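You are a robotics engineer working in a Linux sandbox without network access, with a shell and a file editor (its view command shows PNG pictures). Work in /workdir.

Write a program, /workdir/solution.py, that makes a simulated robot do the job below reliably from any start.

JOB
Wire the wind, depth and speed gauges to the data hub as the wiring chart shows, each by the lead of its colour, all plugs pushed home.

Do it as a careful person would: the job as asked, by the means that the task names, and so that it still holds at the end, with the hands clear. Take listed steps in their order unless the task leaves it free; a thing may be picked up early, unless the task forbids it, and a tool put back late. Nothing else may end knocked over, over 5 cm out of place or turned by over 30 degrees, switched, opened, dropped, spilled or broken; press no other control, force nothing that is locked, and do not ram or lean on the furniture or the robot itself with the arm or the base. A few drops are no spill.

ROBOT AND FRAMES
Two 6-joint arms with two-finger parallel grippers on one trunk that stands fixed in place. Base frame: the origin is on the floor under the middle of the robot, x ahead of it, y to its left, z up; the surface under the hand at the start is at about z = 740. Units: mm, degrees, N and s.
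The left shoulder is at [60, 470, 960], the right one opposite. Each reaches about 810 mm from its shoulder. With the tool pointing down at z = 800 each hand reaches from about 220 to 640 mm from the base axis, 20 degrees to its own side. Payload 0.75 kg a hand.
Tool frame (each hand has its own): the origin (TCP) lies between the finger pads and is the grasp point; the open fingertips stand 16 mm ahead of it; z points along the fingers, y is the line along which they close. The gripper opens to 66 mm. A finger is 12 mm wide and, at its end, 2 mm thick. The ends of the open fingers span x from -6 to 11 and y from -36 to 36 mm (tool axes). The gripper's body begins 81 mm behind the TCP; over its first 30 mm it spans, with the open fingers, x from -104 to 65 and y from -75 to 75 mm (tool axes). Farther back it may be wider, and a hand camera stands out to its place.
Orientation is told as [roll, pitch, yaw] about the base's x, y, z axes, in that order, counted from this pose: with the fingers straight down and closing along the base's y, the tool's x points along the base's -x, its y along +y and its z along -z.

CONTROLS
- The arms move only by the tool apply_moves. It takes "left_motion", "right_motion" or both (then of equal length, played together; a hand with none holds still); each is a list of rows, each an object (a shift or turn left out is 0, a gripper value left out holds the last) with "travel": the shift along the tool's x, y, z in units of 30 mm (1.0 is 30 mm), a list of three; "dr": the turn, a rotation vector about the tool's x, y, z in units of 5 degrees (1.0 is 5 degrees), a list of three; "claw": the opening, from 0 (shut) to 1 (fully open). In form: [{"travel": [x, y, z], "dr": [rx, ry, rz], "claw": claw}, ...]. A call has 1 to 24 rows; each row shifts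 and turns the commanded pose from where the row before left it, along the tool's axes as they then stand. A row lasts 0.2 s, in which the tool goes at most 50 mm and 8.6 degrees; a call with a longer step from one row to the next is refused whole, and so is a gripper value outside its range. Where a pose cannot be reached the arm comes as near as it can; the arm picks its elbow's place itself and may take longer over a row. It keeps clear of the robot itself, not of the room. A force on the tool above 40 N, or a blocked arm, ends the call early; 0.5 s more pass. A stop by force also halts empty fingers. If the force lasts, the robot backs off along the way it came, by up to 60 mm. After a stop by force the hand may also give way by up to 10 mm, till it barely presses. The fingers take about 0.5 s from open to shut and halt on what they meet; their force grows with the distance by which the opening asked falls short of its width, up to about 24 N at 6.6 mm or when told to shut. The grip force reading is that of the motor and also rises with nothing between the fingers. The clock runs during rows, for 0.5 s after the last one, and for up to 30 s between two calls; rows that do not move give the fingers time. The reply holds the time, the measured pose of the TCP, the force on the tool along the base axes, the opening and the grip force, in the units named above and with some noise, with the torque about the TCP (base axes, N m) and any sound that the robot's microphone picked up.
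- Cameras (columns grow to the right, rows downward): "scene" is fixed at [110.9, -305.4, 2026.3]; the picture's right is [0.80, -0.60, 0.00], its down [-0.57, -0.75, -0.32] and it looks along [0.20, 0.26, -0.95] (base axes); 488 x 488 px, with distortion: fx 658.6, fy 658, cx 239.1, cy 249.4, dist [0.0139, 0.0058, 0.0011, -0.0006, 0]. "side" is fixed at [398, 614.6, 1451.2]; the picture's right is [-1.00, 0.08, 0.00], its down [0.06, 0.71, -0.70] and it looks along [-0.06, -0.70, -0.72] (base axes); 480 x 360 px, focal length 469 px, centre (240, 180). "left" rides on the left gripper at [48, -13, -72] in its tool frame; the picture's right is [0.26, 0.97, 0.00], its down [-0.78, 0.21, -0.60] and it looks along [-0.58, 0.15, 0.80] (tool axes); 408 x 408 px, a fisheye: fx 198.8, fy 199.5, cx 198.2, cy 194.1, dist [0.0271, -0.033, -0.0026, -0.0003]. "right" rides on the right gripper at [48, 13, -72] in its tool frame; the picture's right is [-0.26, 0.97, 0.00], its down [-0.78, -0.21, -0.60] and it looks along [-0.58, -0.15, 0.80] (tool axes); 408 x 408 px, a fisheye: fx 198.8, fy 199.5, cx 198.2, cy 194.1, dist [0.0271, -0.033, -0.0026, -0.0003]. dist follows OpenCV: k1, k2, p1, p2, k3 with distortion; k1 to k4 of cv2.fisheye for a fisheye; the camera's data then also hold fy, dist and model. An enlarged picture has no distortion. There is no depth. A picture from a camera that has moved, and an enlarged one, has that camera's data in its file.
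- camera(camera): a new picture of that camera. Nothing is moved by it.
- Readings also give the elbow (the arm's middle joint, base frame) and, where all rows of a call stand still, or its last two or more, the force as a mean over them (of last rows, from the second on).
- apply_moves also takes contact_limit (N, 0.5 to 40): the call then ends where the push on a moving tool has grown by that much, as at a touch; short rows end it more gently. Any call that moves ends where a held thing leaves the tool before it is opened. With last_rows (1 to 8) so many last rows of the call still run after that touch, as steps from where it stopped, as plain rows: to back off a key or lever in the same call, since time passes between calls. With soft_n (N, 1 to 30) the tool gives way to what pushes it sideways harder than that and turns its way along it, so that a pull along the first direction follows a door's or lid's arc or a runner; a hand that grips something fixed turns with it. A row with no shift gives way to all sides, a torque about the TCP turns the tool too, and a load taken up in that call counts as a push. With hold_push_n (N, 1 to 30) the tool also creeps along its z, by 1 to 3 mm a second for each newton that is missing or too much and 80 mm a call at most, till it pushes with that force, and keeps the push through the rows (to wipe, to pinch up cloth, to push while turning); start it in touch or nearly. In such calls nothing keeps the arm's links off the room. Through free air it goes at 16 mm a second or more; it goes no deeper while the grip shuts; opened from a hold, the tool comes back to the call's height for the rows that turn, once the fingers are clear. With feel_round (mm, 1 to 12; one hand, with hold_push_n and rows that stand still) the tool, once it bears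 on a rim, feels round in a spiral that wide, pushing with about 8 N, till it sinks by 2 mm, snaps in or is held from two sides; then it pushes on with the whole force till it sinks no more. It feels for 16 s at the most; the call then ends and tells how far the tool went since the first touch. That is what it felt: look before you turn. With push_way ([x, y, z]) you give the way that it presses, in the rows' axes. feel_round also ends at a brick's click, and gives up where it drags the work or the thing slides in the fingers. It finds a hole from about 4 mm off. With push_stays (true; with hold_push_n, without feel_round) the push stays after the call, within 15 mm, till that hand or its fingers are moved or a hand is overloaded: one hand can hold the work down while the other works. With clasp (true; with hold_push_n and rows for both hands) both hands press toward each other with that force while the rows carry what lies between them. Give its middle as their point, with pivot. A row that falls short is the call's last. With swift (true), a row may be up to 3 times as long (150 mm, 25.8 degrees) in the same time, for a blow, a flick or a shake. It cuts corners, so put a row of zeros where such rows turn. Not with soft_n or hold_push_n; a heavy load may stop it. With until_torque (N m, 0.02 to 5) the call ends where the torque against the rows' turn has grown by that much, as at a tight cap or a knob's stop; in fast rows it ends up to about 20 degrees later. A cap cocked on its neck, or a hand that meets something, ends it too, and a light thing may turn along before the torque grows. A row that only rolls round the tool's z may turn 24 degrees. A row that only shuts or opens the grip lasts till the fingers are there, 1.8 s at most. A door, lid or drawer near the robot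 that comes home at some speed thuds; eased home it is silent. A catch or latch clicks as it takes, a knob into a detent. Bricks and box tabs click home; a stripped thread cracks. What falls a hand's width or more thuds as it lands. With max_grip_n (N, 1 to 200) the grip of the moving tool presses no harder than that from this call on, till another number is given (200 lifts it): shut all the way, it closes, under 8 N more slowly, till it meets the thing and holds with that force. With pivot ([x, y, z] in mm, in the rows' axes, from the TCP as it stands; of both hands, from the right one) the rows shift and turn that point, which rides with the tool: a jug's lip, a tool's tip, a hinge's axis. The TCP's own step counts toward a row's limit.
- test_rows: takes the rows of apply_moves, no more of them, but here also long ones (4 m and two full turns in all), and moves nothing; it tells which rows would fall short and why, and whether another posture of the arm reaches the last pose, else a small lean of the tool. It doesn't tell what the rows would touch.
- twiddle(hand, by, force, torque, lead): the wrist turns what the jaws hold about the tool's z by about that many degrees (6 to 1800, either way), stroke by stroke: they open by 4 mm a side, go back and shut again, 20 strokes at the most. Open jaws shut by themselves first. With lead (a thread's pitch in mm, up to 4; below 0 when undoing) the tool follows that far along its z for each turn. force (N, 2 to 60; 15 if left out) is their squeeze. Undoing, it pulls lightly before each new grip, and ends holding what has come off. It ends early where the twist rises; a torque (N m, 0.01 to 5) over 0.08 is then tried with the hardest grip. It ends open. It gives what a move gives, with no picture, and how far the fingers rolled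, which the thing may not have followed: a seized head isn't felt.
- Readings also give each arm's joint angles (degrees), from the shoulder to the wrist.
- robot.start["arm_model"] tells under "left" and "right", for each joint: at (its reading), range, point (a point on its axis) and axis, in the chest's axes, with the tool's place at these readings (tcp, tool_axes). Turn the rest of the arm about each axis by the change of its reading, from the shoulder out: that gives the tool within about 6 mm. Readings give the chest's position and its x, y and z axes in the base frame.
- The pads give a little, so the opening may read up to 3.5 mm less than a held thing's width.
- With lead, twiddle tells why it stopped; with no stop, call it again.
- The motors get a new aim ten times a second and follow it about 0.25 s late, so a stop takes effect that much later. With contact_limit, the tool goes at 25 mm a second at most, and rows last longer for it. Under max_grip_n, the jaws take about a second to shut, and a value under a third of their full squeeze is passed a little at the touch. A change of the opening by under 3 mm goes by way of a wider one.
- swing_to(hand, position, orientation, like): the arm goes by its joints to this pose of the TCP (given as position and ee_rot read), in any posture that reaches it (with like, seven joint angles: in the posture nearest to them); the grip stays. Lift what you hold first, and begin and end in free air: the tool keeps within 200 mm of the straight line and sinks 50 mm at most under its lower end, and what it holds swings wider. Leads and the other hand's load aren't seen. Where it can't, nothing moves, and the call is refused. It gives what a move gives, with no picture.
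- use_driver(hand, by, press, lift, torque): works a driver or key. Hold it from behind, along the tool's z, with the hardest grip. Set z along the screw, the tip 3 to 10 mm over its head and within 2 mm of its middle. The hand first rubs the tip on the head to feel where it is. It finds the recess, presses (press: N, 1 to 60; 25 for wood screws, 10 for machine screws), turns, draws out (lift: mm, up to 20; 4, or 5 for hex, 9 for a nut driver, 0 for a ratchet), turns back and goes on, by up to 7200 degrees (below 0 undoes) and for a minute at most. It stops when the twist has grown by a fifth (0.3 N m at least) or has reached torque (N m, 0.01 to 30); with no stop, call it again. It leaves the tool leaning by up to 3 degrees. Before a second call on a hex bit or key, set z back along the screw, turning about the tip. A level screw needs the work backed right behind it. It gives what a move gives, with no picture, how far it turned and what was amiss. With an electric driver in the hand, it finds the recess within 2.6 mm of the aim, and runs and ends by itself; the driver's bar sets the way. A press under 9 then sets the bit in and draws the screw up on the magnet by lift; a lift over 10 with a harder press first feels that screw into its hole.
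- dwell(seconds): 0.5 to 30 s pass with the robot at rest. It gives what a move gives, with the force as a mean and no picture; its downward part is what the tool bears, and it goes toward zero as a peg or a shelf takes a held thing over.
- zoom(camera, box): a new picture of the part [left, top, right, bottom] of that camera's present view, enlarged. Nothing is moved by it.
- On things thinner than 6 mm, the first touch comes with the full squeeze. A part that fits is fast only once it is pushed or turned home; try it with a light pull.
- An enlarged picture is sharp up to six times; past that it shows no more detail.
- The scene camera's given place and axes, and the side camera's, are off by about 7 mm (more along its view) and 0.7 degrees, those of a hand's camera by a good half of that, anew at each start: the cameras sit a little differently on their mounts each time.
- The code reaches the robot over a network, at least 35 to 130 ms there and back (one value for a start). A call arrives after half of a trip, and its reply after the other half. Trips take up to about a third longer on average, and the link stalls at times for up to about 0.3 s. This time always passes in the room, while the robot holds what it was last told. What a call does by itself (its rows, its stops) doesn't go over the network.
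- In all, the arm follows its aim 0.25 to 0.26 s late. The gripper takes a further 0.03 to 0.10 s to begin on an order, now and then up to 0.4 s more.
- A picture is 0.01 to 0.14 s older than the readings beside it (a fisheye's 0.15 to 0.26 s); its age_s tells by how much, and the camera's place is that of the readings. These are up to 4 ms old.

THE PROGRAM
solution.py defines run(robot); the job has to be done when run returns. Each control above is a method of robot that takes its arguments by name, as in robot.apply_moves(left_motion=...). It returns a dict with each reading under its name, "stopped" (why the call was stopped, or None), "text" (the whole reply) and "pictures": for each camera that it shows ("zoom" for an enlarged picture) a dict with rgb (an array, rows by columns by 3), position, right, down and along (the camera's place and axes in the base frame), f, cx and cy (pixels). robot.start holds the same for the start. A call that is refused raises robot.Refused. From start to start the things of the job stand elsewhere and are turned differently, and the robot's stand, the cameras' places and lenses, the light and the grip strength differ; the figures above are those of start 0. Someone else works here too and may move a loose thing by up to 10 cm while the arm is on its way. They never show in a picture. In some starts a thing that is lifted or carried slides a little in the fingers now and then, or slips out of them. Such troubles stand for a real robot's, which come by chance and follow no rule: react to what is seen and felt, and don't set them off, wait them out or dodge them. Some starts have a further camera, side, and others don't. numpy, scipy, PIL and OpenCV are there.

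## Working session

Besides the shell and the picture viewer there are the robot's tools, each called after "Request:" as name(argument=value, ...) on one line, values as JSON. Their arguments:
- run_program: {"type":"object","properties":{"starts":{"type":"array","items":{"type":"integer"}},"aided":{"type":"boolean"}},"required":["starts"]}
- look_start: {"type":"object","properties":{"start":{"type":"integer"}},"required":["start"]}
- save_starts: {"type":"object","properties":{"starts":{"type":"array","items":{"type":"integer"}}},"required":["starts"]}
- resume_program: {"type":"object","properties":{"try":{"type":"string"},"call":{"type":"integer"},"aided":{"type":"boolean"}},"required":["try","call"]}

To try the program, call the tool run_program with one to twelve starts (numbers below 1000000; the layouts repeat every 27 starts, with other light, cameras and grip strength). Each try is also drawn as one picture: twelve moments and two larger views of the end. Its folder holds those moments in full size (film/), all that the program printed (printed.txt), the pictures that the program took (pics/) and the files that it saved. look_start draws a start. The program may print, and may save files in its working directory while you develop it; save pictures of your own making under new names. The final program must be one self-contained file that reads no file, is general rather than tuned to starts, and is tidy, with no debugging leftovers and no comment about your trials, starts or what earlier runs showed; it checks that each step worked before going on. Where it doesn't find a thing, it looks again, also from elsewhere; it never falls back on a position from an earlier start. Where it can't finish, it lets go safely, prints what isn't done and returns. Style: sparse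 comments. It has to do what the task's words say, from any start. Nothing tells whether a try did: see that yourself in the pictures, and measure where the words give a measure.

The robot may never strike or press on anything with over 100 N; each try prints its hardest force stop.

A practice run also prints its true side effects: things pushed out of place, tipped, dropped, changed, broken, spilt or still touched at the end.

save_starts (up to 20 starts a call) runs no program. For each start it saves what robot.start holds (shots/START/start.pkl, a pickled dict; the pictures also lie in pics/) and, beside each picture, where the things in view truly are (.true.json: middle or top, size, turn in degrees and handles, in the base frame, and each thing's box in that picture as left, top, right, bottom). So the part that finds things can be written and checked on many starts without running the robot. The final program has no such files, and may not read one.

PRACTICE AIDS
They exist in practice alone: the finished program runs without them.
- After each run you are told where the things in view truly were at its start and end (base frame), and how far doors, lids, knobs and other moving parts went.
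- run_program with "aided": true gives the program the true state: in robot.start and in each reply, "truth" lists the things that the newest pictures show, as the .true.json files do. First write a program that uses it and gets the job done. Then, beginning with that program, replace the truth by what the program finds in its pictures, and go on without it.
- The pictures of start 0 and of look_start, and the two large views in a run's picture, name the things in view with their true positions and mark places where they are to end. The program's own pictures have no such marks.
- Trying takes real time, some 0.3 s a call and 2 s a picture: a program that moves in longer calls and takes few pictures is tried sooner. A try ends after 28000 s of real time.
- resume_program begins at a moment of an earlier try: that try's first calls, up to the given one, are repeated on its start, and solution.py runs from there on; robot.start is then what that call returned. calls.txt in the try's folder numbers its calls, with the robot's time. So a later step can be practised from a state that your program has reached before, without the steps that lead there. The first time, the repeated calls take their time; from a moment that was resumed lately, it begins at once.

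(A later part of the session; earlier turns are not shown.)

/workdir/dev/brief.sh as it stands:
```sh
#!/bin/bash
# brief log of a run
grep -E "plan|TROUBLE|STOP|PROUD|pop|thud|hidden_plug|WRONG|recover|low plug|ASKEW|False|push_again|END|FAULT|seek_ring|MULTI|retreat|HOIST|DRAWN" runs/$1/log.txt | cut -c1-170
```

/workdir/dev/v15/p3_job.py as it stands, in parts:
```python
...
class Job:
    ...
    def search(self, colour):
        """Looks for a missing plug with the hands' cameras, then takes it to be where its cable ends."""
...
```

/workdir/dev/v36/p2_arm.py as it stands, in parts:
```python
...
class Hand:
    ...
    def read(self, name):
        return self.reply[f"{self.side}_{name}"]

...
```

Request:
run_program(starts=[1080,1083,1086,1093,1097,1084,1087,1104,1081,1085,1082,1089])

```text
start 1080: the program ran to its end; ended at 433 s after 277 calls; force stops 0; side effects: none; picture: runs/046_start1080/film.png
truly, at the start (base frame, mm): yellow lead middle [297.0, 165.0, 744.0]; yellow plug middle [406.0, 237.0, 748.0], turned -74.0 degrees; yellow plug middle [409.0, 141.0, 748.0], turned -77.0 degrees; red lead middle [295.0, 62.0, 744.0]; red plug middle [407.0, 59.0, 748.0], turned -118.0 degrees; red plug middle [386.0, -33.0, 748.0], turned -118.0 degrees; blue lead middle [332.0, -235.0, 743.0]; blue plug middle [412.0, -157.0, 748.0], turned -58.0 degrees; blue plug middle [462.0, -238.0, 748.0], turned -58.0 degrees; red t-shirt middle [365.0, -409.0, 767.0], its own corners (two of the hem, then the upper outer ends) [[393.0, -422.0, 746.0], [404.0, -399.0, 746.0], [354.0, -317.0, 745.0], [458.0, -485.0, 745.0]], the middle of its top edge [351.0, -453.0, 745.0], 25% lying open; washing basket middle [488.0, -398.0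, 765.0], turned -90.0 degrees; scrap tray middle [320.0, 335.0, 752.0], turned -90.0 degrees; yellow t-shirt middle [593.0, -392.0, 778.0], its own corners (two of the hem, then the upper outer ends) [[610.0, -370.0, 745.0], [602.0, -421.0, 746.0], [630.0, -474.0, 745.0], [543.0, -344.0, 745.0]], the middle of its top edge [596.0, -421.0, 811.0], 18% lying open; new filter element middle [500.0, 328.0, 776.0], turned -90.0 degrees
truly, at the end (base frame, mm): yellow lead middle [409.0, -1.0, 760.0]; yellow plug middle [508.0, 107.0, 781.0], turned -90.0 degrees; yellow plug middle [507.0, -85.0, 782.0], turned -90.0 degrees; red lead middle [414.0, -103.0, 759.0]; red plug middle [508.0, -3.0, 782.0], turned -90.0 degrees; red plug middle [508.0, -185.0, 782.0], turned -90.0 degrees; blue lead middle [402.0, 139.0, 760.0]; blue plug middle [508.0, 190.0, 782.0], turned -90.0 degrees; blue plug middle [508.0, 52.0, 782.0], turned -89.0 degrees; tee bolt middle [419.0, 557.0, 807.0], turned -140.0 degrees; red t-shirt middle [365.0, -409.0, 767.0], its own corners (two of the hem, then the upper outer ends) [[393.0, -422.0, 746.0], [404.0, -399.0, 746.0], [354.0, -317.0, 745.0], [458.0, -485.0, 745.0]], the middle of its top edge [351.0, -453.0, 745.0], 25% lying open; scrap tray middle [320.0, 335.0, 752.0], turned -90.0 degrees; washing basket middle [488.0, -398.0, 765.0], turned -90.0 degrees; new filter element middle [500.0, 328.0, 776.0], turned -90.0 degrees; filter lid middle [520.0, 662.0, 776.0], turned -90.0 degrees; yellow t-shirt middle [593.0, -392.0, 778.0], its own corners (two of the hem, then the upper outer ends) [[610.0, -370.0, 745.0], [602.0, -421.0, 746.0], [630.0, -474.0, 745.0], [543.0, -344.0, 745.0]], the middle of its top edge [596.0, -421.0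, 811.0], 18% lying open
calls 277 troubles 0

start 1083: the program ran to its end; ended at 484 s after 308 calls; force stops 0; side effects: none; picture: runs/046_start1083/film.png
truly, at the start (base frame, mm): yellow lead middle [311.0, 172.0, 743.0]; yellow plug middle [411.0, 244.0, 748.0], turned -77.0 degrees; yellow plug middle [432.0, 150.0, 748.0], turned -77.0 degrees; red lead middle [339.0, -46.0, 743.0]; red plug middle [442.0, 21.0, 748.0], turned -80.0 degrees; red plug middle [459.0, -73.0, 748.0], turned -80.0 degrees; blue lead middle [326.0, -227.0, 743.0]; blue plug middle [413.0, -144.0, 748.0], turned -66.0 degrees; blue plug middle [452.0, -232.0, 748.0], turned -66.0 degrees; new filter element middle [500.0, 328.0, 776.0], turned -90.0 degrees; scrap tray middle [320.0, 335.0, 752.0], turned -90.0 degrees; red t-shirt middle [365.0, -409.0, 767.0], its own corners (two of the hem, then the upper outer ends) [[393.0, -422.0, 746.0], [404.0, -399.0, 746.0], [354.0, -317.0, 745.0], [458.0, -485.0, 745.0]], the middle of its top edge [351.0, -453.0, 745.0], 25% lying open; tee bolt middle [419.0, 557.0, 807.0], turned -140.0 degrees; wiring chart middle [721.0, 10.0, 873.0], turned -88.0 degrees; clogged filter element middle [305.0, 535.0, 776.0], turned -90.0 degrees; washing basket middle [488.0, -398.0, 765.0], turned -90.0 degrees
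truly, at the end (base frame, mm): yellow lead middle [405.0, 11.0, 761.0]; yellow plug middle [508.0, 107.0, 782.0], turned -89.0 degrees; yellow plug middle [508.0, -85.0, 782.0], turned -90.0 degrees; red lead middle [403.0, -93.0, 760.0]; red plug middle [508.0, -2.0, 782.0], turned -90.0 degrees; red plug middle [508.0, -185.0, 782.0], turned -90.0 degrees; blue lead middle [400.0, 128.0, 761.0]; blue plug middle [508.0, 190.0, 782.0], turned -90.0 degrees; blue plug middle [508.0, 52.0, 782.0], turned -90.0 degrees; tee bolt middle [419.0, 557.0, 807.0], turned -140.0 degrees; clogged filter element middle [305.0, 535.0, 776.0], turned -90.0 degrees; red t-shirt middle [365.0, -409.0, 767.0], its own corners (two of the hem, then the upper outer ends) [[393.0, -422.0, 746.0], [404.0, -399.0, 746.0], [354.0, -317.0, 745.0], [458.0, -485.0, 745.0]], the middle of its top edge [351.0, -453.0, 745.0], 25% lying open; scrap tray middle [320.0, 335.0, 752.0], turned -90.0 degrees; washing basket middle [488.0, -398.0, 765.0], turned -90.0 degrees; new filter element middle [500.0, 328.0, 776.0], turned -90.0 degrees; filter lid middle [520.0, 662.0, 776.0], turned -90.0 degrees
calls 308 troubles 0

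start 1086: the program ran to its end; ended at 601 s after 383 calls; force stops 0; side effects: none; picture: runs/046_start1086/film.png
truly, at the start (base frame, mm): yellow lead middle [347.0, 316.0, 759.0]; yellow plug middle [466.0, 299.0, 748.0], turned -122.0 degrees; yellow plug middle [415.0, 217.0, 748.0], turned -121.0 degrees; red lead middle [307.0, 154.0, 743.0]; red plug middle [426.0, 125.0, 748.0], turned -127.0 degrees; red plug middle [369.0, 48.0, 748.0], turned -127.0 degrees; blue lead middle [338.0, -131.0, 743.0]; blue plug middle [438.0, -60.0, 748.0], turned -78.0 degrees; blue plug middle [459.0, -153.0, 748.0], turned -78.0 degrees; red t-shirt middle [365.0, -359.0, 767.0], its own corners (two of the hem, then the upper outer ends) [[393.0, -372.0, 746.0], [404.0, -349.0, 746.0], [354.0, -267.0, 745.0], [458.0, -435.0, 745.0]], the middle of its top edge [351.0, -403.0, 745.0], 25% lying open; washing basket middle [488.0, -348.0, 765.0], turned -90.0 degrees; scrap tray middle [320.0, 385.0, 752.0], turned -90.0 degrees; yellow t-shirt middle [593.0, -342.0, 778.0], its own corners (two of the hem, then the upper outer ends) [[610.0, -320.0, 745.0], [602.0, -371.0, 746.0], [630.0, -424.0, 745.0], [543.0, -294.0, 745.0]], the middle of its top edge [596.0, -371.0, 811.0], 18% lying open; new filter element middle [500.0, 378.0, 776.0], turned -90.0 degrees
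truly, at the end (base frame, mm): yellow lead middle [406.0, 68.0, 761.0]; yellow plug middle [508.0, 158.0, 782.0], turned -90.0 degrees; yellow plug middle [508.0, -35.0, 782.0], turned -91.0 degrees; red lead middle [403.0, -46.0, 759.0]; red plug middle [507.0, 47.0, 781.0], turned -89.0 degrees; red plug middle [508.0, -135.0, 782.0], turned -89.0 degrees; blue lead middle [453.0, 175.0, 775.0]; blue plug middle [508.0, 240.0, 783.0], turned -90.0 degrees; blue plug middle [508.0, 102.0, 782.0], turned -90.0 degrees; tee bolt middle [419.0, 607.0, 807.0], turned -140.0 degrees; clogged filter element middle [305.0, 585.0, 776.0], turned -90.0 degrees; red t-shirt middle [365.0, -359.0, 767.0], its own corners (two of the hem, then the upper outer ends) [[393.0, -372.0, 746.0], [404.0, -349.0, 746.0], [354.0, -267.0, 745.0], [458.0, -435.0, 745.0]], the middle of its top edge [351.0, -403.0, 745.0], 25% lying open; scrap tray middle [320.0, 385.0, 752.0], turned -90.0 degrees; new filter element middle [500.0, 378.0, 776.0], turned -90.0 degrees; washing basket middle [488.0, -348.0, 765.0], turned -90.0 degrees; yellow t-shirt middle [593.0, -342.0, 778.0], its own corners (two of the hem, then the upper outer ends) [[610.0, -320.0, 745.0], [602.0, -371.0, 746.0], [630.0, -424.0, 745.0], [543.0, -294.0, 745.0]], the middle of its top edge [596.0, -371.0, 811.0], 18% lying open
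calls 383 troubles 0

start 1093: the program ran to its end; ended at 426 s after 265 calls; force stops 0; side effects: none; picture: runs/046_start1093/film.png
truly, at the start (base frame, mm): yellow lead middle [341.0, 165.0, 743.0]; yellow plug middle [407.0, 268.0, 748.0], turned -56.0 degrees; yellow plug middle [461.0, 189.0, 748.0], turned -56.0 degrees; red lead middle [322.0, 49.0, 744.0]; red plug middle [422.0, 117.0, 748.0], turned -77.0 degrees; red plug middle [444.0, 28.0, 748.0], turned -79.0 degrees; blue lead middle [357.0, -2.0, 743.0]; blue plug middle [474.0, -37.0, 748.0], turned -129.0 degrees; blue plug middle [414.0, -112.0, 748.0], turned -126.0 degrees; scrap tray middle [320.0, 385.0, 752.0], turned -90.0 degrees; new filter element middle [500.0, 378.0, 776.0], turned -90.0 degrees; red t-shirt middle [365.0, -359.0, 767.0], its own corners (two of the hem, then the upper outer ends) [[393.0, -372.0, 746.0], [404.0, -349.0, 746.0], [354.0, -267.0, 745.0], [458.0, -435.0, 745.0]], the middle of its top edge [351.0, -403.0, 745.0], 25% lying open
truly, at the end (base frame, mm): yellow lead middle [405.0, 59.0, 760.0]; yellow plug middle [508.0, 157.0, 782.0], turned -89.0 degrees; yellow plug middle [508.0, -35.0, 782.0], turned -90.0 degrees; red lead middle [403.0, -44.0, 760.0]; red plug middle [508.0, 47.0, 782.0], turned -90.0 degrees; red plug middle [508.0, -135.0, 782.0], turned -90.0 degrees; blue lead middle [399.0, 170.0, 761.0]; blue plug middle [508.0, 240.0, 782.0], turned -90.0 degrees; blue plug middle [508.0, 102.0, 782.0], turned -90.0 degrees; tee bolt middle [419.0, 607.0, 807.0], turned -140.0 degrees; clogged filter element middle [305.0, 585.0, 776.0], turned -90.0 degrees; red t-shirt middle [365.0, -359.0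, 767.0], its own corners (two of the hem, then the upper outer ends) [[393.0, -372.0, 746.0], [404.0, -349.0, 746.0], [354.0, -267.0, 745.0], [458.0, -435.0, 745.0]], the middle of its top edge [351.0, -403.0, 745.0], 25% lying open; scrap tray middle [320.0, 385.0, 752.0], turned -90.0 degrees; new filter element middle [500.0, 378.0, 776.0], turned -90.0 degrees; washing basket middle [488.0, -348.0, 765.0], turned -90.0 degrees; yellow t-shirt middle [593.0, -342.0, 778.0], its own corners (two of the hem, then the upper outer ends) [[610.0, -320.0, 745.0], [602.0, -371.0, 746.0], [630.0, -424.0, 745.0], [543.0, -294.0, 745.0]], the middle of its top edge [596.0, -371.0, 811.0], 18% lying open
calls 265 troubles 0

start 1097: the program ran to its end; ended at 517 s after 315 calls; force stops 0; side effects: none; picture: runs/046_start1097/film.png
truly, at the start (base frame, mm): yellow lead middle [357.0, 179.0, 743.0]; yellow plug middle [417.0, 286.0, 748.0], turned -53.0 degrees; yellow plug middle [475.0, 210.0, 748.0], turned -53.0 degrees; red lead middle [353.0, 39.0, 743.0]; red plug middle [429.0, 136.0, 748.0], turned -61.0 degrees; red plug middle [476.0, 52.0, 748.0], turned -61.0 degrees; blue lead middle [304.0, -49.0, 745.0]; blue plug middle [428.0, -61.0, 748.0], turned -116.0 degrees; blue plug middle [380.0, -144.0, 748.0], turned -119.0 degrees; new filter element middle [500.0, 378.0, 776.0], turned -90.0 degrees; scrap tray middle [320.0, 385.0, 752.0], turned -90.0 degrees; red t-shirt middle [365.0, -359.0, 767.0], its own corners (two of the hem, then the upper outer ends) [[393.0, -372.0, 746.0], [404.0, -349.0, 746.0], [354.0, -267.0, 745.0], [458.0, -435.0, 745.0]], the middle of its top edge [351.0, -403.0, 745.0], 25% lying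 open; washing basket middle [488.0, -348.0, 765.0], turned -90.0 degrees; yellow t-shirt middle [593.0, -342.0, 778.0], its own corners (two of the hem, then the upper outer ends) [[610.0, -320.0, 745.0], [602.0, -371.0, 746.0], [630.0, -424.0, 745.0], [543.0, -294.0, 745.0]], the middle of its top edge [596.0, -371.0, 811.0], 18% lying open; wiring chart middle [726.0, 12.0, 873.0], turned -90.0 degrees
truly, at the end (base frame, mm): yellow lead middle [405.0, 62.0, 760.0]; yellow plug middle [508.0, 157.0, 782.0], turned -90.0 degrees; yellow plug middle [508.0, -35.0, 782.0], turned -90.0 degrees; red lead middle [404.0, -44.0, 760.0]; red plug middle [508.0, 47.0, 782.0], turned -90.0 degrees; red plug middle [508.0, -135.0, 782.0], turned -90.0 degrees; blue lead middle [399.0, 172.0, 760.0]; blue plug middle [508.0, 240.0, 781.0], turned -89.0 degrees; blue plug middle [509.0, 102.0, 782.0], turned -90.0 degrees; red t-shirt middle [365.0, -359.0, 767.0], its own corners (two of the hem, then the upper outer ends) [[393.0, -372.0, 746.0], [404.0, -349.0, 746.0], [354.0, -267.0, 745.0], [458.0, -435.0, 745.0]], the middle of its top edge [351.0, -403.0, 745.0], 25% lying open; clogged filter element middle [305.0, 585.0, 776.0], turned -90.0 degrees; scrap tray middle [320.0, 385.0, 752.0], turned -90.0 degrees; new filter element middle [500.0, 378.0, 776.0], turned -90.0 degrees; washing basket middle [488.0, -348.0, 765.0], turned -90.0 degrees; yellow t-shirt middle [593.0, -342.0, 778.0], its own corners (two of the hem, then the upper outer ends) [[610.0, -320.0, 745.0], [602.0, -371.0, 746.0], [630.0, -424.0, 745.0], [543.0, -294.0, 745.0]], the middle of its top edge [596.0, -371.0, 811.0], 18% lying open; leaflet middle [714.0, 540.0, 873.0], turned -90.0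 degrees
calls 315 troubles 0

start 1084: the program ran to its end; ended at 815 s after 607 calls; force stops 0; side effects: none; picture: runs/046_start1084/film.png
truly, at the start (base frame, mm): yellow lead middle [322.0, 268.0, 743.0]; yellow plug middle [446.0, 279.0, 748.0], turned -109.0 degrees; yellow plug middle [415.0, 188.0, 748.0], turned -109.0 degrees; red lead middle [320.0, 107.0, 743.0]; red plug middle [438.0, 142.0, 748.0], turned -96.0 degrees; red plug middle [427.0, 47.0, 748.0], turned -96.0 degrees; blue lead middle [277.0, -89.0, 743.0]; blue plug middle [388.0, -36.0, 748.0], turned -88.0 degrees; blue plug middle [392.0, -132.0, 748.0], turned -88.0 degrees; new filter element middle [500.0, 378.0, 776.0], turned -90.0 degrees; scrap tray middle [320.0, 385.0, 752.0], turned -90.0 degrees; red t-shirt middle [365.0, -359.0, 767.0], its own corners (two of the hem, then the upper outer ends) [[393.0, -372.0, 746.0], [404.0, -349.0, 746.0], [354.0, -267.0, 745.0], [458.0, -435.0, 745.0]], the middle of its top edge [351.0, -403.0, 745.0], 25% lying open; washing basket middle [488.0, -348.0, 765.0], turned -90.0 degrees; yellow t-shirt middle [593.0, -342.0, 778.0], its own corners (two of the hem, then the upper outer ends) [[610.0, -320.0, 745.0], [602.0, -371.0, 746.0], [630.0, -424.0, 745.0], [543.0, -294.0, 745.0]], the middle of its top edge [596.0, -371.0, 811.0], 18% lying open; wiring chart middle [721.0, 57.0, 873.0], turned -89.0 degrees; tee bolt middle [419.0, 607.0, 807.0], turned -140.0 degrees
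truly, at the end (base frame, mm): yellow lead middle [405.0, 58.0, 760.0]; yellow plug middle [508.0, 157.0, 782.0], turned -90.0 degrees; yellow plug middle [508.0, -35.0, 781.0], turned -90.0 degrees; red lead middle [403.0, -44.0, 761.0]; red plug middle [508.0, 47.0, 782.0], turned -90.0 degrees; red plug middle [507.0, -135.0, 782.0], turned -89.0 degrees; blue lead middle [399.0, 172.0, 760.0]; blue plug middle [508.0, 240.0, 781.0], turned -90.0 degrees; blue plug middle [508.0, 102.0, 781.0], turned -90.0 degrees; tee bolt middle [419.0, 607.0, 807.0], turned -140.0 degrees; clogged filter element middle [305.0, 585.0, 776.0], turned -90.0 degrees; red t-shirt middle [365.0, -359.0, 767.0], its own corners (two of the hem, then the upper outer ends) [[393.0, -372.0, 746.0], [404.0, -349.0, 746.0], [354.0, -267.0, 745.0], [458.0, -435.0, 745.0]], the middle of its top edge [351.0, -403.0, 745.0], 25% lying open; scrap tray middle [320.0, 385.0, 752.0], turned -90.0 degrees; new filter element middle [500.0, 378.0, 776.0], turned -90.0 degrees; washing basket middle [488.0, -348.0, 765.0], turned -90.0 degrees; yellow t-shirt middle [593.0, -342.0, 778.0], its own corners (two of the hem, then the upper outer ends) [[610.0, -320.0, 745.0], [602.0, -371.0, 746.0], [630.0, -424.0, 745.0], [543.0, -294.0, 745.0]], the middle of its top edge [596.0, -371.0, 811.0], 18% lying open
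Setback: the left hand was stopped: stopped in row 8 (left hand): the held thing left the tool; the commanded pose is now the measured one.
Setback: the left hand was stopped: stopped in row 6 (left hand): the held thing left the tool; the commanded pose is now the measured one.
calls 607 troubles 2

start 1087: the program ran to its end; ended at 475 s after 303 calls; force stops 0; side effects: none; picture: runs/046_start1087/film.png
truly, at the start (base frame, mm): yellow lead middle [321.0, 225.0, 743.0]; yellow plug middle [444.0, 257.0, 748.0], turned -103.0 degrees; yellow plug middle [422.0, 163.0, 748.0], turned -103.0 degrees; red lead middle [304.0, -17.0, 743.0]; red plug middle [397.0, 64.0, 748.0], turned -72.0 degrees; red plug middle [426.0, -27.0, 748.0], turned -72.0 degrees; blue lead middle [279.0, -137.0, 743.0]; blue plug middle [387.0, -77.0, 748.0], turned -84.0 degrees; blue plug middle [397.0, -173.0, 748.0], turned -84.0 degrees; red t-shirt middle [365.0, -409.0, 767.0], its own corners (two of the hem, then the upper outer ends) [[393.0, -422.0, 746.0], [404.0, -399.0, 746.0], [354.0, -317.0, 745.0], [458.0, -485.0, 745.0]], the middle of its top edge [351.0, -453.0, 745.0], 25% lying open; washing basket middle [488.0, -398.0, 765.0], turned -90.0 degrees; yellow t-shirt middle [593.0, -392.0, 778.0], its own corners (two of the hem, then the upper outer ends) [[610.0, -370.0, 745.0], [602.0, -421.0, 746.0], [630.0, -474.0, 745.0], [543.0, -344.0, 745.0]], the middle of its top edge [596.0, -421.0, 811.0], 18% lying open; scrap tray middle [320.0, 335.0, 752.0], turned -90.0 degrees; wiring chart middle [723.0, 12.0, 873.0], turned -92.0 degrees; new filter element middle [500.0, 328.0, 776.0], turned -90.0 degrees
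truly, at the end (base frame, mm): yellow lead middle [405.0, 6.0, 761.0]; yellow plug middle [507.0, 107.0, 782.0], turned -89.0 degrees; yellow plug middle [508.0, -85.0, 782.0], turned -90.0 degrees; red lead middle [403.0, -95.0, 760.0]; red plug middle [508.0, -3.0, 782.0], turned -90.0 degrees; red plug middle [508.0, -185.0, 782.0], turned -90.0 degrees; blue lead middle [399.0, 123.0, 761.0]; blue plug middle [508.0, 190.0, 782.0], turned -90.0 degrees; blue plug middle [508.0, 53.0, 782.0], turned -91.0 degrees; tee bolt middle [419.0, 557.0, 807.0], turned -140.0 degrees; clogged filter element middle [305.0, 535.0, 776.0], turned -90.0 degrees; red t-shirt middle [365.0, -409.0, 767.0], its own corners (two of the hem, then the upper outer ends) [[393.0, -422.0, 746.0], [404.0, -399.0, 746.0], [354.0, -317.0, 745.0], [458.0, -485.0, 745.0]], the middle of its top edge [351.0, -453.0, 745.0], 25% lying open; scrap tray middle [320.0, 335.0, 752.0], turned -90.0 degrees; washing basket middle [488.0, -398.0, 765.0], turned -90.0 degrees; new filter element middle [500.0, 328.0, 776.0], turned -90.0 degrees; filter lid middle [520.0, 662.0, 776.0], turned -90.0 degrees
calls 303 troubles 0

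start 1104: the program ran to its end; ended at 421 s after 266 calls; force stops 0; side effects: none; picture: runs/046_start1104/film.png
truly, at the start (base frame, mm): yellow lead middle [309.0, 206.0, 743.0]; yellow plug middle [430.0, 231.0, 748.0], turned -101.0 degrees; yellow plug middle [411.0, 137.0, 748.0], turned -101.0 degrees; red lead middle [331.0, -41.0, 743.0]; red plug middle [421.0, 43.0, 748.0], turned -70.0 degrees; red plug middle [453.0, -47.0, 748.0], turned -70.0 degrees; blue lead middle [269.0, -188.0, 743.0]; blue plug middle [374.0, -124.0, 748.0], turned -82.0 degrees; blue plug middle [388.0, -219.0, 748.0], turned -82.0 degrees; scrap tray middle [320.0, 335.0, 752.0], turned -90.0 degrees; new filter element middle [500.0, 328.0, 776.0], turned -90.0 degrees; red t-shirt middle [365.0, -409.0, 767.0], its own corners (two of the hem, then the upper outer ends) [[393.0, -422.0, 746.0], [404.0, -399.0, 746.0], [354.0, -317.0, 745.0], [458.0, -485.0, 745.0]], the middle of its top edge [351.0, -453.0, 745.0], 25% lying open; washing basket middle [488.0, -398.0, 765.0], turned -90.0 degrees
truly, at the end (base frame, mm): yellow lead middle [405.0, 11.0, 761.0]; yellow plug middle [507.0, 108.0, 782.0], turned -90.0 degrees; yellow plug middle [508.0, -85.0, 782.0], turned -89.0 degrees; red lead middle [403.0, -95.0, 761.0]; red plug middle [507.0, -2.0, 782.0], turned -90.0 degrees; red plug middle [507.0, -185.0, 783.0], turned -89.0 degrees; blue lead middle [399.0, 121.0, 760.0]; blue plug middle [508.0, 190.0, 781.0], turned -90.0 degrees; blue plug middle [508.0, 52.0, 782.0], turned -89.0 degrees; tee bolt middle [419.0, 557.0, 807.0], turned -140.0 degrees; clogged filter element middle [305.0, 535.0, 776.0], turned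 -90.0 degrees; red t-shirt middle [365.0, -409.0, 767.0], its own corners (two of the hem, then the upper outer ends) [[393.0, -422.0, 746.0], [404.0, -399.0, 746.0], [354.0, -317.0, 745.0], [458.0, -485.0, 745.0]], the middle of its top edge [351.0, -453.0, 745.0], 25% lying open; scrap tray middle [320.0, 335.0, 752.0], turned -90.0 degrees; washing basket middle [488.0, -398.0, 765.0], turned -90.0 degrees; new filter element middle [500.0, 328.0, 776.0], turned -90.0 degrees; filter lid middle [520.0, 662.0, 776.0], turned -90.0 degrees
calls 266 troubles 0

start 1081: the program ran to its end; ended at 490 s after 294 calls; force stops 0; side effects: none; picture: runs/046_start1081/film.png
truly, at the start (base frame, mm): yellow lead middle [342.0, 185.0, 743.0]; yellow plug middle [463.0, 201.0, 748.0], turned -106.0 degrees; yellow plug middle [437.0, 109.0, 748.0], turned -106.0 degrees; red lead middle [293.0, -47.0, 743.0]; red plug middle [388.0, 31.0, 748.0], turned -73.0 degrees; red plug middle [415.0, -61.0, 748.0], turned -73.0 degrees; blue lead middle [276.0, -209.0, 743.0]; blue plug middle [353.0, -112.0, 748.0], turned -61.0 degrees; blue plug middle [399.0, -197.0, 748.0], turned -61.0 degrees; scrap tray middle [320.0, 335.0, 752.0], turned -90.0 degrees; new filter element middle [500.0, 328.0, 776.0], turned -90.0 degrees; red t-shirt middle [365.0, -409.0, 767.0], its own corners (two of the hem, then the upper outer ends) [[393.0, -422.0, 746.0], [404.0, -399.0, 746.0], [354.0, -317.0, 745.0], [458.0, -485.0, 745.0]], the middle of its top edge [351.0, -453.0, 745.0], 25% lying open; washing basket middle [488.0, -398.0, 765.0], turned -90.0 degrees
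truly, at the end (base frame, mm): yellow lead middle [405.0, 11.0, 761.0]; yellow plug middle [507.0, 107.0, 782.0], turned -89.0 degrees; yellow plug middle [508.0, -85.0, 782.0], turned -90.0 degrees; red lead middle [403.0, -93.0, 760.0]; red plug middle [507.0, -2.0, 782.0], turned -91.0 degrees; red plug middle [507.0, -185.0, 782.0], turned -90.0 degrees; blue lead middle [399.0, 120.0, 761.0]; blue plug middle [508.0, 190.0, 782.0], turned -89.0 degrees; blue plug middle [508.0, 52.0, 782.0], turned -89.0 degrees; tee bolt middle [419.0, 557.0, 807.0], turned -140.0 degrees; clogged filter element middle [305.0, 535.0, 776.0], turned -90.0 degrees; red t-shirt middle [365.0, -409.0, 767.0], its own corners (two of the hem, then the upper outer ends) [[393.0, -422.0, 746.0], [404.0, -399.0, 746.0], [354.0, -317.0, 745.0], [458.0, -485.0, 745.0]], the middle of its top edge [351.0, -453.0, 745.0], 25% lying open; scrap tray middle [320.0, 335.0, 752.0], turned -90.0 degrees; washing basket middle [488.0, -398.0, 765.0], turned -90.0 degrees; new filter element middle [500.0, 328.0, 776.0], turned -90.0 degrees; filter lid middle [520.0, 662.0, 776.0], turned -90.0 degrees
calls 294 troubles 0

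start 1085: the program ran to its end; ended at 684 s after 504 calls; force stops 0; side effects: none; picture: runs/046_start1085/film.png
truly, at the start (base frame, mm): yellow lead middle [311.0, 181.0, 743.0]; yellow plug middle [430.0, 210.0, 748.0], turned -99.0 degrees; yellow plug middle [414.0, 115.0, 748.0], turned -99.0 degrees; red lead middle [349.0, -86.0, 743.0]; red plug middle [418.0, 15.0, 748.0], turned -58.0 degrees; red plug middle [470.0, -66.0, 748.0], turned -58.0 degrees; blue lead middle [282.0, -164.0, 744.0]; blue plug middle [380.0, -87.0, 748.0], turned -71.0 degrees; blue plug middle [402.0, -179.0, 748.0], turned -76.0 degrees; scrap tray middle [320.0, 335.0, 752.0], turned -90.0 degrees; new filter element middle [500.0, 328.0, 776.0], turned -90.0 degrees; red t-shirt middle [365.0, -409.0, 767.0], its own corners (two of the hem, then the upper outer ends) [[393.0, -422.0, 746.0], [404.0, -399.0, 746.0], [354.0, -317.0, 745.0], [458.0, -485.0, 745.0]], the middle of its top edge [351.0, -453.0, 745.0], 25% lying open; washing basket middle [488.0, -398.0, 765.0], turned -90.0 degrees
truly, at the end (base frame, mm): yellow lead middle [404.0, 12.0, 760.0]; yellow plug middle [508.0, 107.0, 782.0], turned -90.0 degrees; yellow plug middle [507.0, -85.0, 782.0], turned -90.0 degrees; red lead middle [404.0, -93.0, 760.0]; red plug middle [508.0, -2.0, 782.0], turned -90.0 degrees; red plug middle [508.0, -185.0, 782.0], turned -90.0 degrees; blue lead middle [399.0, 122.0, 761.0]; blue plug middle [508.0, 190.0, 781.0], turned -90.0 degrees; blue plug middle [508.0, 52.0, 782.0], turned -90.0 degrees; tee bolt middle [419.0, 557.0, 807.0], turned -140.0 degrees; clogged filter element middle [305.0, 535.0, 776.0], turned -90.0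 degrees; red t-shirt middle [365.0, -409.0, 767.0], its own corners (two of the hem, then the upper outer ends) [[393.0, -422.0, 746.0], [404.0, -399.0, 746.0], [354.0, -317.0, 745.0], [458.0, -485.0, 745.0]], the middle of its top edge [351.0, -453.0, 745.0], 25% lying open; scrap tray middle [320.0, 335.0, 752.0], turned -90.0 degrees; washing basket middle [488.0, -398.0, 765.0], turned -90.0 degrees; new filter element middle [500.0, 328.0, 776.0], turned -90.0 degrees; filter lid middle [520.0, 662.0, 776.0], turned -90.0 degrees
calls 504 troubles 0

start 1082: the program ran to its end; ended at 463 s after 282 calls; force stops 0; side effects: none; picture: runs/046_start1082/film.png
truly, at the start (base frame, mm): yellow lead middle [273.0, 159.0, 743.0]; yellow plug middle [395.0, 171.0, 748.0], turned -107.0 degrees; yellow plug middle [366.0, 80.0, 748.0], turned -107.0 degrees; red lead middle [301.0, 14.0, 743.0]; red plug middle [424.0, 18.0, 748.0], turned -111.0 degrees; red plug middle [389.0, -72.0, 748.0], turned -111.0 degrees; blue lead middle [365.0, -135.0, 743.0]; blue plug middle [479.0, -75.0, 748.0], turned -92.0 degrees; blue plug middle [476.0, -171.0, 748.0], turned -92.0 degrees; red t-shirt middle [365.0, -409.0, 767.0], its own corners (two of the hem, then the upper outer ends) [[393.0, -422.0, 746.0], [404.0, -399.0, 746.0], [354.0, -317.0, 745.0], [458.0, -485.0, 745.0]], the middle of its top edge [351.0, -453.0, 745.0], 25% lying open; scrap tray middle [320.0, 335.0, 752.0], turned -90.0 degrees; washing basket middle [488.0, -398.0, 765.0], turned -90.0 degrees; wiring chart middle [722.0, -6.0, 873.0], turned -88.0 degrees; yellow t-shirt middle [593.0, -392.0, 778.0], its own corners (two of the hem, then the upper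 outer ends) [[610.0, -370.0, 745.0], [602.0, -421.0, 746.0], [630.0, -474.0, 745.0], [543.0, -344.0, 745.0]], the middle of its top edge [596.0, -421.0, 811.0], 18% lying open; new filter element middle [500.0, 328.0, 776.0], turned -90.0 degrees
truly, at the end (base frame, mm): yellow lead middle [405.0, 12.0, 761.0]; yellow plug middle [508.0, 108.0, 782.0], turned -90.0 degrees; yellow plug middle [508.0, -85.0, 782.0], turned -90.0 degrees; red lead middle [403.0, -94.0, 759.0]; red plug middle [508.0, -3.0, 782.0], turned -90.0 degrees; red plug middle [507.0, -185.0, 781.0], turned -91.0 degrees; blue lead middle [401.0, 109.0, 761.0]; blue plug middle [508.0, 190.0, 782.0], turned -90.0 degrees; blue plug middle [508.0, 52.0, 782.0], turned -89.0 degrees; tee bolt middle [419.0, 557.0, 807.0], turned -140.0 degrees; clogged filter element middle [305.0, 535.0, 776.0], turned -90.0 degrees; red t-shirt middle [365.0, -409.0, 767.0], its own corners (two of the hem, then the upper outer ends) [[393.0, -422.0, 746.0], [404.0, -399.0, 746.0], [354.0, -317.0, 745.0], [458.0, -485.0, 745.0]], the middle of its top edge [351.0, -453.0, 745.0], 26% lying open; scrap tray middle [320.0, 335.0, 752.0], turned -90.0 degrees; washing basket middle [488.0, -398.0, 765.0], turned -90.0 degrees; new filter element middle [500.0, 328.0, 776.0], turned -90.0 degrees; filter lid middle [520.0, 662.0, 776.0], turned -90.0 degrees
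calls 282 troubles 0

start 1089: the program ran to its end; ended at 426 s after 273 calls; force stops 0; side effects: none; picture: runs/046_start1089/film.png
truly, at the start (base frame, mm): yellow lead middle [279.0, 245.0, 743.0]; yellow plug middle [402.0, 241.0, 748.0], turned -115.0 degrees; yellow plug middle [361.0, 154.0, 748.0], turned -115.0 degrees; red lead middle [320.0, -40.0, 743.0]; red plug middle [386.0, 64.0, 748.0], turned -55.0 degrees; red plug middle [441.0, -15.0, 748.0], turned -55.0 degrees; blue lead middle [310.0, -170.0, 743.0]; blue plug middle [392.0, -80.0, 748.0], turned -65.0 degrees; blue plug middle [434.0, -166.0, 748.0], turned -64.0 degrees; scrap tray middle [320.0, 385.0, 752.0], turned -90.0 degrees; new filter element middle [500.0, 378.0, 776.0], turned -90.0 degrees; red t-shirt middle [365.0, -359.0, 767.0], its own corners (two of the hem, then the upper outer ends) [[393.0, -372.0, 746.0], [404.0, -349.0, 746.0], [354.0, -267.0, 745.0], [458.0, -434.0, 745.0]], the middle of its top edge [351.0, -402.0, 745.0], 26% lying open
truly, at the end (base frame, mm): yellow lead middle [405.0, 59.0, 760.0]; yellow plug middle [508.0, 157.0, 782.0], turned -89.0 degrees; yellow plug middle [508.0, -36.0, 781.0], turned -89.0 degrees; red lead middle [403.0, -43.0, 760.0]; red plug middle [507.0, 48.0, 781.0], turned -90.0 degrees; red plug middle [507.0, -135.0, 783.0], turned -90.0 degrees; blue lead middle [399.0, 171.0, 761.0]; blue plug middle [508.0, 240.0, 782.0], turned -90.0 degrees; blue plug middle [508.0, 102.0, 782.0], turned -89.0 degrees; clogged filter element middle [305.0, 585.0, 776.0], turned -90.0 degrees; red t-shirt middle [365.0, -359.0, 767.0], its own corners (two of the hem, then the upper outer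 ends) [[393.0, -372.0, 746.0], [404.0, -349.0, 746.0], [354.0, -267.0, 745.0], [458.0, -434.0, 745.0]], the middle of its top edge [351.0, -402.0, 745.0], 26% lying open; scrap tray middle [320.0, 385.0, 752.0], turned -90.0 degrees; new filter element middle [500.0, 378.0, 776.0], turned -90.0 degrees; washing basket middle [488.0, -348.0, 765.0], turned -90.0 degrees; yellow t-shirt middle [593.0, -341.0, 778.0], its own corners (two of the hem, then the upper outer ends) [[610.0, -319.0, 745.0], [602.0, -371.0, 746.0], [630.0, -424.0, 745.0], [543.0, -294.0, 745.0]], the middle of its top edge [596.0, -371.0, 811.0], 18% lying open; leaflet middle [713.0, 540.0, 873.0], turned -90.0 degrees
calls 273 troubles 0
```

```bash
cd /workdir && grep -H LEAN runs/046_*/log.txt | cut -c1-190; for s in 1086 1084 1085; do echo == $s; bash dev/brief.sh 046_start$s | grep -v "plan NONE"; done
```

```text
runs/046_start1080/log.txt:[199  306] plan blue (-65,-289 h15) -> 0.0: right pitch 19 LEAN RELAY to (-110,-40 h30)
== 1086
[ 38   48] plan blue (-88,-161 h16) -> 137.5: right pitch 15 ASIDE RELAY to (-230,-85 h76)
[ 55   81] plan blue (-66,-256 h16) -> 0.0: right pitch 15 ASIDE RELAY to (-190,-265 h1)
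[ 72  111] plan red (-156,-54 h-37) -> -237.5: left pitch 15 RELAY to (-130,-175 h-59)
[112  168] plan red (-120,-171 h-44) -> -237.5: right pitch 25 roll 0
[163  236] plan blue (-200,-132 h16) -> 137.5: left pitch 15 ASIDE CABLE41 cost 35 open 16 RELAY to (-262,-35 h-57)
[183  273] plan red (-94,3 h61) -> -55.0: left pitch 25 roll 0
[208  314] enter False [0. 0.] [-0.2 -4.4 -0.1]
[225  340] plan yellow (-110,115 h-29) -> -137.5: left pitch 15 RELAY to (-220,-145 h-74)
[244  372] plan yellow (-214,-142 h-74) -> -137.5: right pitch 25 roll 0
[272  419] plan yellow (-94,135 h68) -> 55.0: left pitch 25 roll 0
[303  468] plan blue (-229,-209 h-44) -> 0.0: left pitch 25 roll 0
[332  514] plan blue (-168,-27 h-134) -> 137.5: left pitch 15 CABLE41 cost 35 open 16 RELAY to (-187,90 h-80)
[352  549] plan blue (-209,45 h-119) -> 137.5: left pitch 25 roll 0
[357  560]    ASKEW lying 0.74 -> 1.0 moved [ 3.3  1.1 -3.4] turned [ 1.  -2.6  0.5]
[366  575]    ASKEW held 0.66 -> 0.95 moved [-0.4  0.5  0.4] turned [-0.9 -0.2  1.6]
[369  578]    ASKEW held 0.59 -> 0.91 moved [-0.7  0.3  0.5] turned [-1.2  0.5  1.4]
[383  601] END
== 1084
[ 58   69] plan blue (-138,-138 h6) -> 137.5: left pitch 15 ASIDE RELAY to (-240,-100 h59)
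[ 69   91]    STOP stopped in row 8 (left hand): the held thing left the tool; the commanded pose is now the measured one
[ 69   91] put_down TROUBLE the left hand was stopped: stopped in row 8 (left hand): the held thing left the tool; the commanded pose is now the measured one
[ 72   95] recover 
[ 95  119] plan blue (-129,-134 h6) -> 137.5: left pitch 15 ASIDE RELAY to (-240,-100 h59)
[133  174] plan blue (-132,-234 h14) -> 0.0: right pitch 15 ASIDE RELAY to (-190,-265 h-1)
[170  224] plan red (-97,-56 h-9) -> -237.5: left pitch 15 RELAY to (-90,-160 h-46)
[179  243]    STOP stopped in row 6 (left hand): the held thing left the tool; the commanded pose is now the measured one
[179  243] pick TROUBLE the left hand was stopped: stopped in row 6 (left hand): the held thing left the tool; the commanded pose is now the measured one
[182  246] recover 
[205  271] plan red (-97,-49 h-1) -> -237.5: left pitch 15 RELAY to (-90,-160 h-46)
[243  324] plan red (-85,40 h-1) -> -55.0: left pitch 25 roll 0
[289  388] plan red (-95,-158 h-24) -> -237.5: right pitch 25 roll 0
[336  452] plan yellow (-110,86 h-16) -> -137.5: left pitch 15 RELAY to (-70,-10 h-16)
[373  502] plan yellow (-69,-6 h-16) -> -137.5: left pitch 25 roll -20
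[421  567] plan yellow (-94,119 h51) -> 55.0: left pitch 25 roll 0
[467  628] plan blue (-194,-266 h-1) -> 0.0: right pitch 15 RELAY to (-220,-145 h29)
[504  677] plan blue (-244,-96 h29) -> 137.5: left pitch 25 roll 0
[554  744] plan blue (-190,-129 h-84) -> 0.0: left pitch 25 cost 4 open 25 roll 0
[607  815] END
== 1085
[ 58   72] plan blue (-145,-140 h15) -> 137.5: right pitch 15 ASIDE RELAY to (-230,-25 h60)
[ 96  126] plan blue (-122,-231 h7) -> 0.0: right pitch 15 ASIDE RELAY to (-190,-265 h-30)
[133  176] plan red (-54,-118 h30) -> -237.5: right pitch 25 roll 0
[180  242] plan red (-106,-38 h37) -> -55.0: right pitch 25 roll 10
[193  265] sight ring 0.69 tip [-35.2  -2.6  -1.8] apex [-19.2   0.5  -5.8] pitch 24.6 shift [  4.4 -11.6  -1.9] tilt [-0.8 -0.   0.1] MULTI first 0.69 n 15
[227  308] plan yellow (-109,63 h-15) -> -137.5: left pitch 15 RELAY to (-140,-40 h-15)
[264  359] plan yellow (-141,-46 h-23) -> -137.5: right pitch 25 roll 0
[311  423] plan yellow (-94,140 h60) -> 55.0: left pitch 25 roll 0
[363  496] plan blue (-192,-261 h-23) -> 0.0: right pitch 15 RELAY to (-90,-25 h15)
[401  548] plan blue (-224,6 h52) -> 137.5: left pitch 25 roll 0
[451  616] plan blue (-86,-19 h-15) -> 0.0: left pitch 25 roll 0
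[504  684] END
```

```bash
cd /workdir && cat dev/sheet.py dev/tops.py; ls runs/046_start1086/dbg | grep top
```

```text
import sys,cv2,numpy as np,os
def sheet(ims,cols,out,labels=None):
    H=max(i.shape[0] for i in ims);W=max(i.shape[1] for i in ims)
    rows=(len(ims)+cols-1)//cols
    S=np.zeros((rows*H,cols*W,3),np.uint8)
    for k,im in enumerate(ims):
        im=im.copy()
        if labels: cv2.putText(im,str(labels[k]),(4,16),0,0.5,(0,255,0),1,cv2.LINE_AA)
        S[k//cols*H:k//cols*H+im.shape[0],k%cols*W:k%cols*W+im.shape[1]]=im
    cv2.imwrite(out,S)
if __name__=='__main__':
    out,cols,*fs=sys.argv[1:]
    sheet([cv2.imread(f) for f in fs],int(cols),out,[os.path.basename(f)[:-4] for f in fs])
"""python3 dev/tops.py RUN HUB_Y OUT [first last]: top views from a run's saved scene zooms."""
import sys, glob, json, numpy as np, cv2
ns={'__name__':'s'}; exec(open('/workdir/dev/p1_core.py').read(), ns); globals().update(ns)
run, hy, out = sys.argv[1], float(sys.argv[2]), sys.argv[3]
vs=[]
for f in sorted(glob.glob(f'/workdir/runs/{run}/pics/*zoom*.json')):
    d=json.load(open(f))
    if d['position'][2]>1400:
        d['rgb']=cv2.imread(f[:-5]+'.png')[...,::-1].copy(); vs.append((f.split('/')[-1][:3], View(d)))
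pairs=[(a,b) for a,b in zip(vs,vs[1:]) if int(b[0])-int(a[0])==1]
ims=[]; last=-9
for a,b in pairs:
    if int(a[0])-last<2: continue
    last=int(a[0])
    if int(a[0])<10: continue
    t=TopView([a[1],b[1]], pose([525-150,hy-50,748]),(165,330))
    im=np.ascontiguousarray(np.uint8(np.clip(t.rgb[::-1,::-1,::-1]*180,0,255)))
    cv2.putText(im,a[0],(5,250),0,0.6,(0,255,0),2); ims.append(cv2.resize(im,None,fx=.78,fy=.78,interpolation=cv2.INTER_AREA))
if len(sys.argv)>4: ims=ims[int(sys.argv[4]):int(sys.argv[5])]
print(len(ims))
while len(ims)%4: ims.append(0*ims[0])
cv2.imwrite(out,np.vstack([np.hstack(ims[k:k+4]) for k in range(0,len(ims),4)]))
top038.png
top055.png
top072.png
top090.png
top112.png
top141.png
top163.png
top183.png
top225.png
top244.png
top272.png
top303.png
top332.png
top352.png
top383.png
```

```bash
cd /workdir && python3 dev/sheet.py tmp/s.png 3 $(ls runs/046_start1086/dbg/top*.png | sed -n '1p;3p;6p;7p;8p;11p;12p;13p;14p;15p') && python3 -c "
import cv2; i=cv2.imread('tmp/s.png'); print(i.shape)"; grep -A12 "LEAN" runs/046_start1080/log.txt | cut -c1-160
```

```text
(1120, 1656, 3)
[199  306] plan blue (-65,-289 h15) -> 0.0: right pitch 19 LEAN RELAY to (-110,-40 h30)
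[203  314] locate [ 2.6  3.2 -2. ] 3
[208  320] pick width 15.5
[214  332] put_down 
[218  338] take_stock b:(-228,-63 h82)(-108,-53 h60) gaps {-137.5: -0.1, -237.5: -0.1, 55.0: 0.2, -55.0: -0.4} z1685 0
[218  338] plan blue (-228,-63 h82) -> 137.5: left pitch 16 roll 0
[223  348] locate [ 0.2 -2.5 -1. ] -3
[228  355] pick width 14.6
[232  361] sight ring 0.72 tip [-33.1   2.6   0.3] apex [-20.8  -1.9  -7.7] pitch 15.8 shift [15.9 -1.7 -0.9] tilt [ 0.2 -0.1 -1.2] 
[235  364] sight ring 0.88 tip [-11.8  -1.5  -1.6] apex [-21.4  -1.8  -7.7] pitch 15.8 shift [15.6 -1.4 -1.1] tilt [ 0.2 -0.2 -1.3]
[236  366]       tip [-2.5  0.3  0.1]   [-8.1, 5.0, 2.0]
[237  369]       tip [ 2.5  0.1 -0.7] push  [-8.7, 6.5, 3.5]
[237  369] enter True [0. 0.] [ 2.5  0.1 -0.7]
```

View /workdir/tmp/s.png

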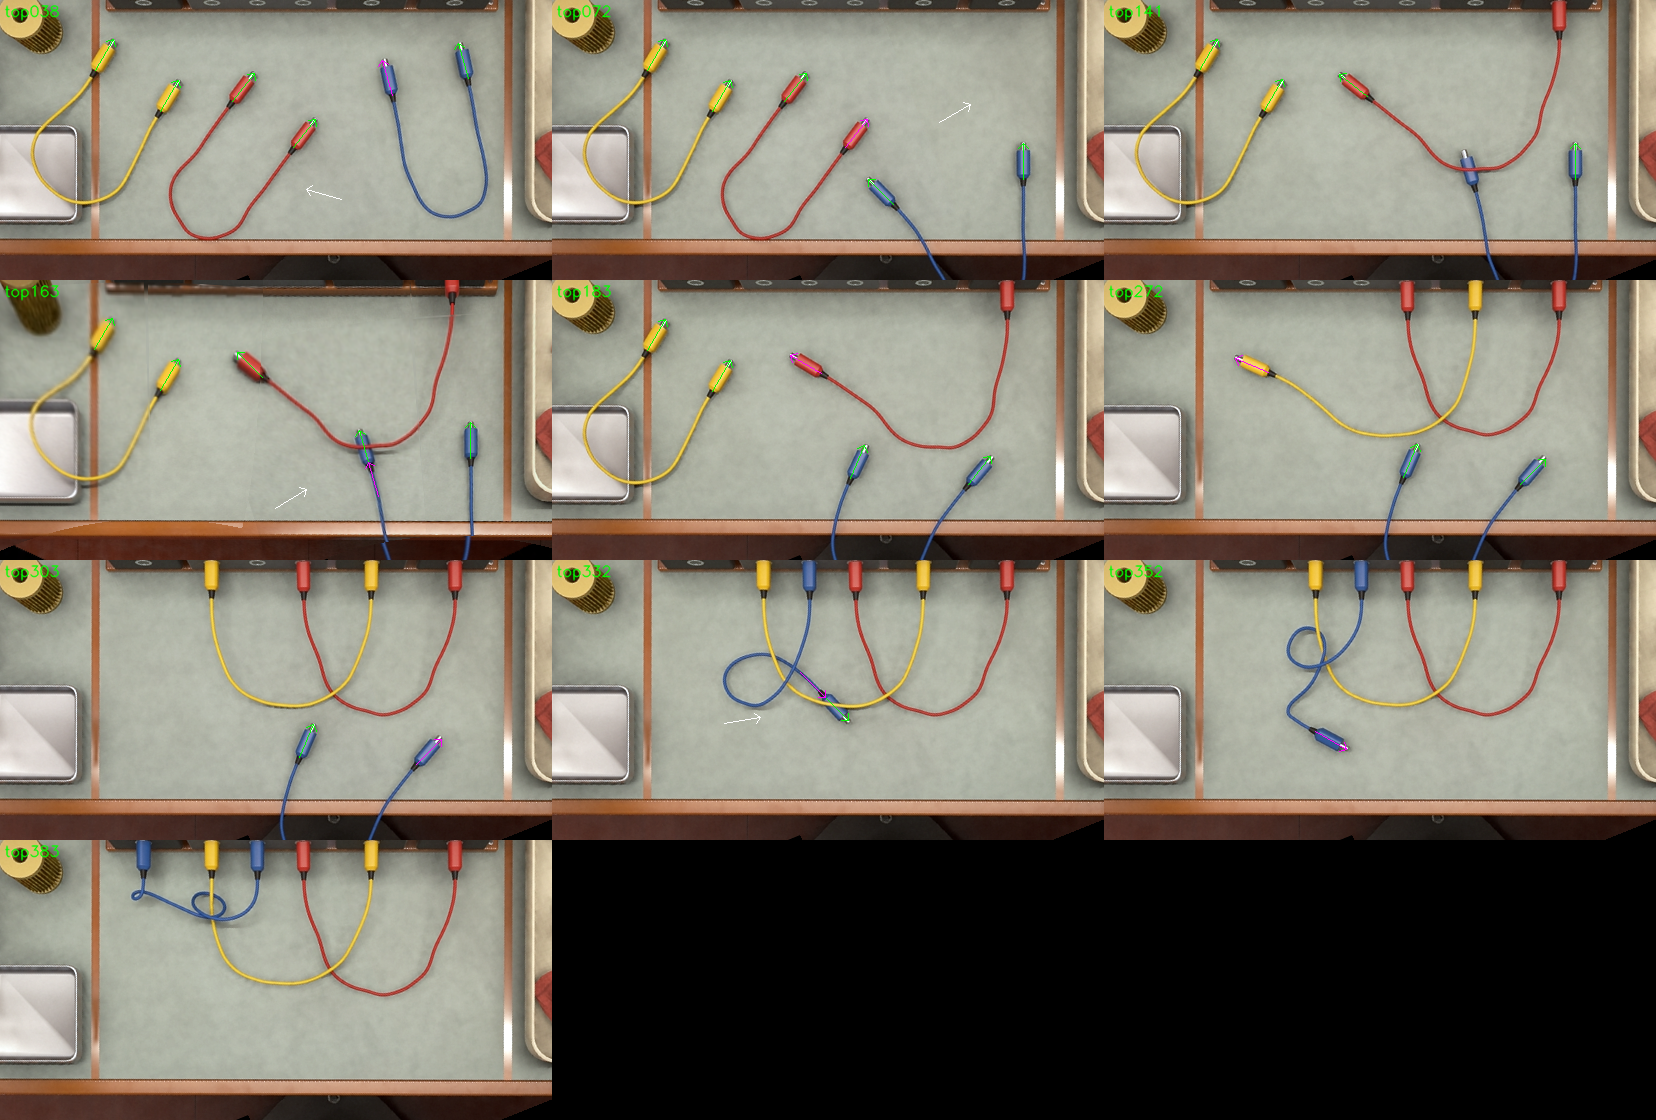

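```bash
cd /workdir && python3 - <<'E'
import glob,re
n=0
for f in sorted(glob.glob('runs/0[34]*/log.txt')):
    if int(f.split('/')[1][:3])<34: continue
    L=open(f).read().split('\n'); n+=1
    prev=None; stock=None; out=[]
    for l in L:
        if 'take_stock' in l: last=stock; stock=l
        m=re.search(r'plan (\w+) \((-?\d+),(-?\d+) h(-?\d+)\) -> (\S+):(.*)',l)
        if m:
            if abs(int(m[4]))>95 and not out: out=[prevstock[10:130],prev[10:120],l[10:120]]
            prev=l; prevstock=stock
    if out: print(f); print('\n'.join('    '+o for o in out))
print(n)
E
```

```text
runs/035_start1001/log.txt
     take_stock b:(-215,64 h67)(-188,-54 h-61) gaps {-137.5: -0.1, -237.5: -0.2, 55.0: 0.0, -55.0: 0.7} z2026 0
     plan blue (-215,64 h67) -> 137.5: left pitch 25 roll 0
     plan blue (-181,-44 h-98) -> 0.0: left pitch 25 cost 20 open 22 roll 0
runs/037_start1012/log.txt
     take_stock b:(-221,150 h45) r:(-191,-10 h-22)(-149,-1 h-15) y:(-110,170 h23)(-64,86 h30) gaps {} z1735 1
     plan blue (-221,150 h45) -> 137.5: left pitch 25 cost 20 open 22 roll 0
     plan blue (-334,86 h-162) -> 0.0: left pitch 0 CABLE51 cost 36 open 16 RELAY to (-205,222 h-133)
runs/038_start1012/log.txt
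     take_stock b:(-239,176 h53)(-217,-109 h-75) gaps {-137.5: 0.3, -237.5: 0.4, 55.0: 0.4, -55.0: 0.3} z1735 0
     plan blue (-217,-109 h-75) -> 0.0: left pitch 16 roll 0
     plan blue (-248,180 h98) -> 137.5: left pitch 25 roll 0
runs/039_start1034/log.txt
     take_stock b:(-239,-139 h-8)(-221,-35 h-23) gaps {-137.5: 1.0, -237.5: 0.8, 55.0: 0.3, -55.0: 0.4} z1701 0
     plan blue (-221,-35 h-23) -> 137.5: left pitch 25 roll 0
     plan blue (-229,-125 h-98) -> 0.0: left pitch 25 roll -10
runs/041_start1012/log.txt
     take_stock r:(-170,-196 h-37)(-146,-10 h-7) y:(-69,182 h23)(-77,-46 h-30) gaps {137.5: 0.4} z1735 1
     plan red (-146,-10 h-7) -> -55.0: left pitch 15 ASIDE CABLE41 cost 35 open 16 RELAY to (-252,-96 h39)
     plan blue (-331,83 h-156) -> 0.0: left pitch 15 CABLE41 cost 35 open 16 RELAY to (-149,79 h179)Traceback (most recent call last):
  File "<stdin>", line 11, in <module>
TypeError: 'NoneType' object is not subscriptable
```

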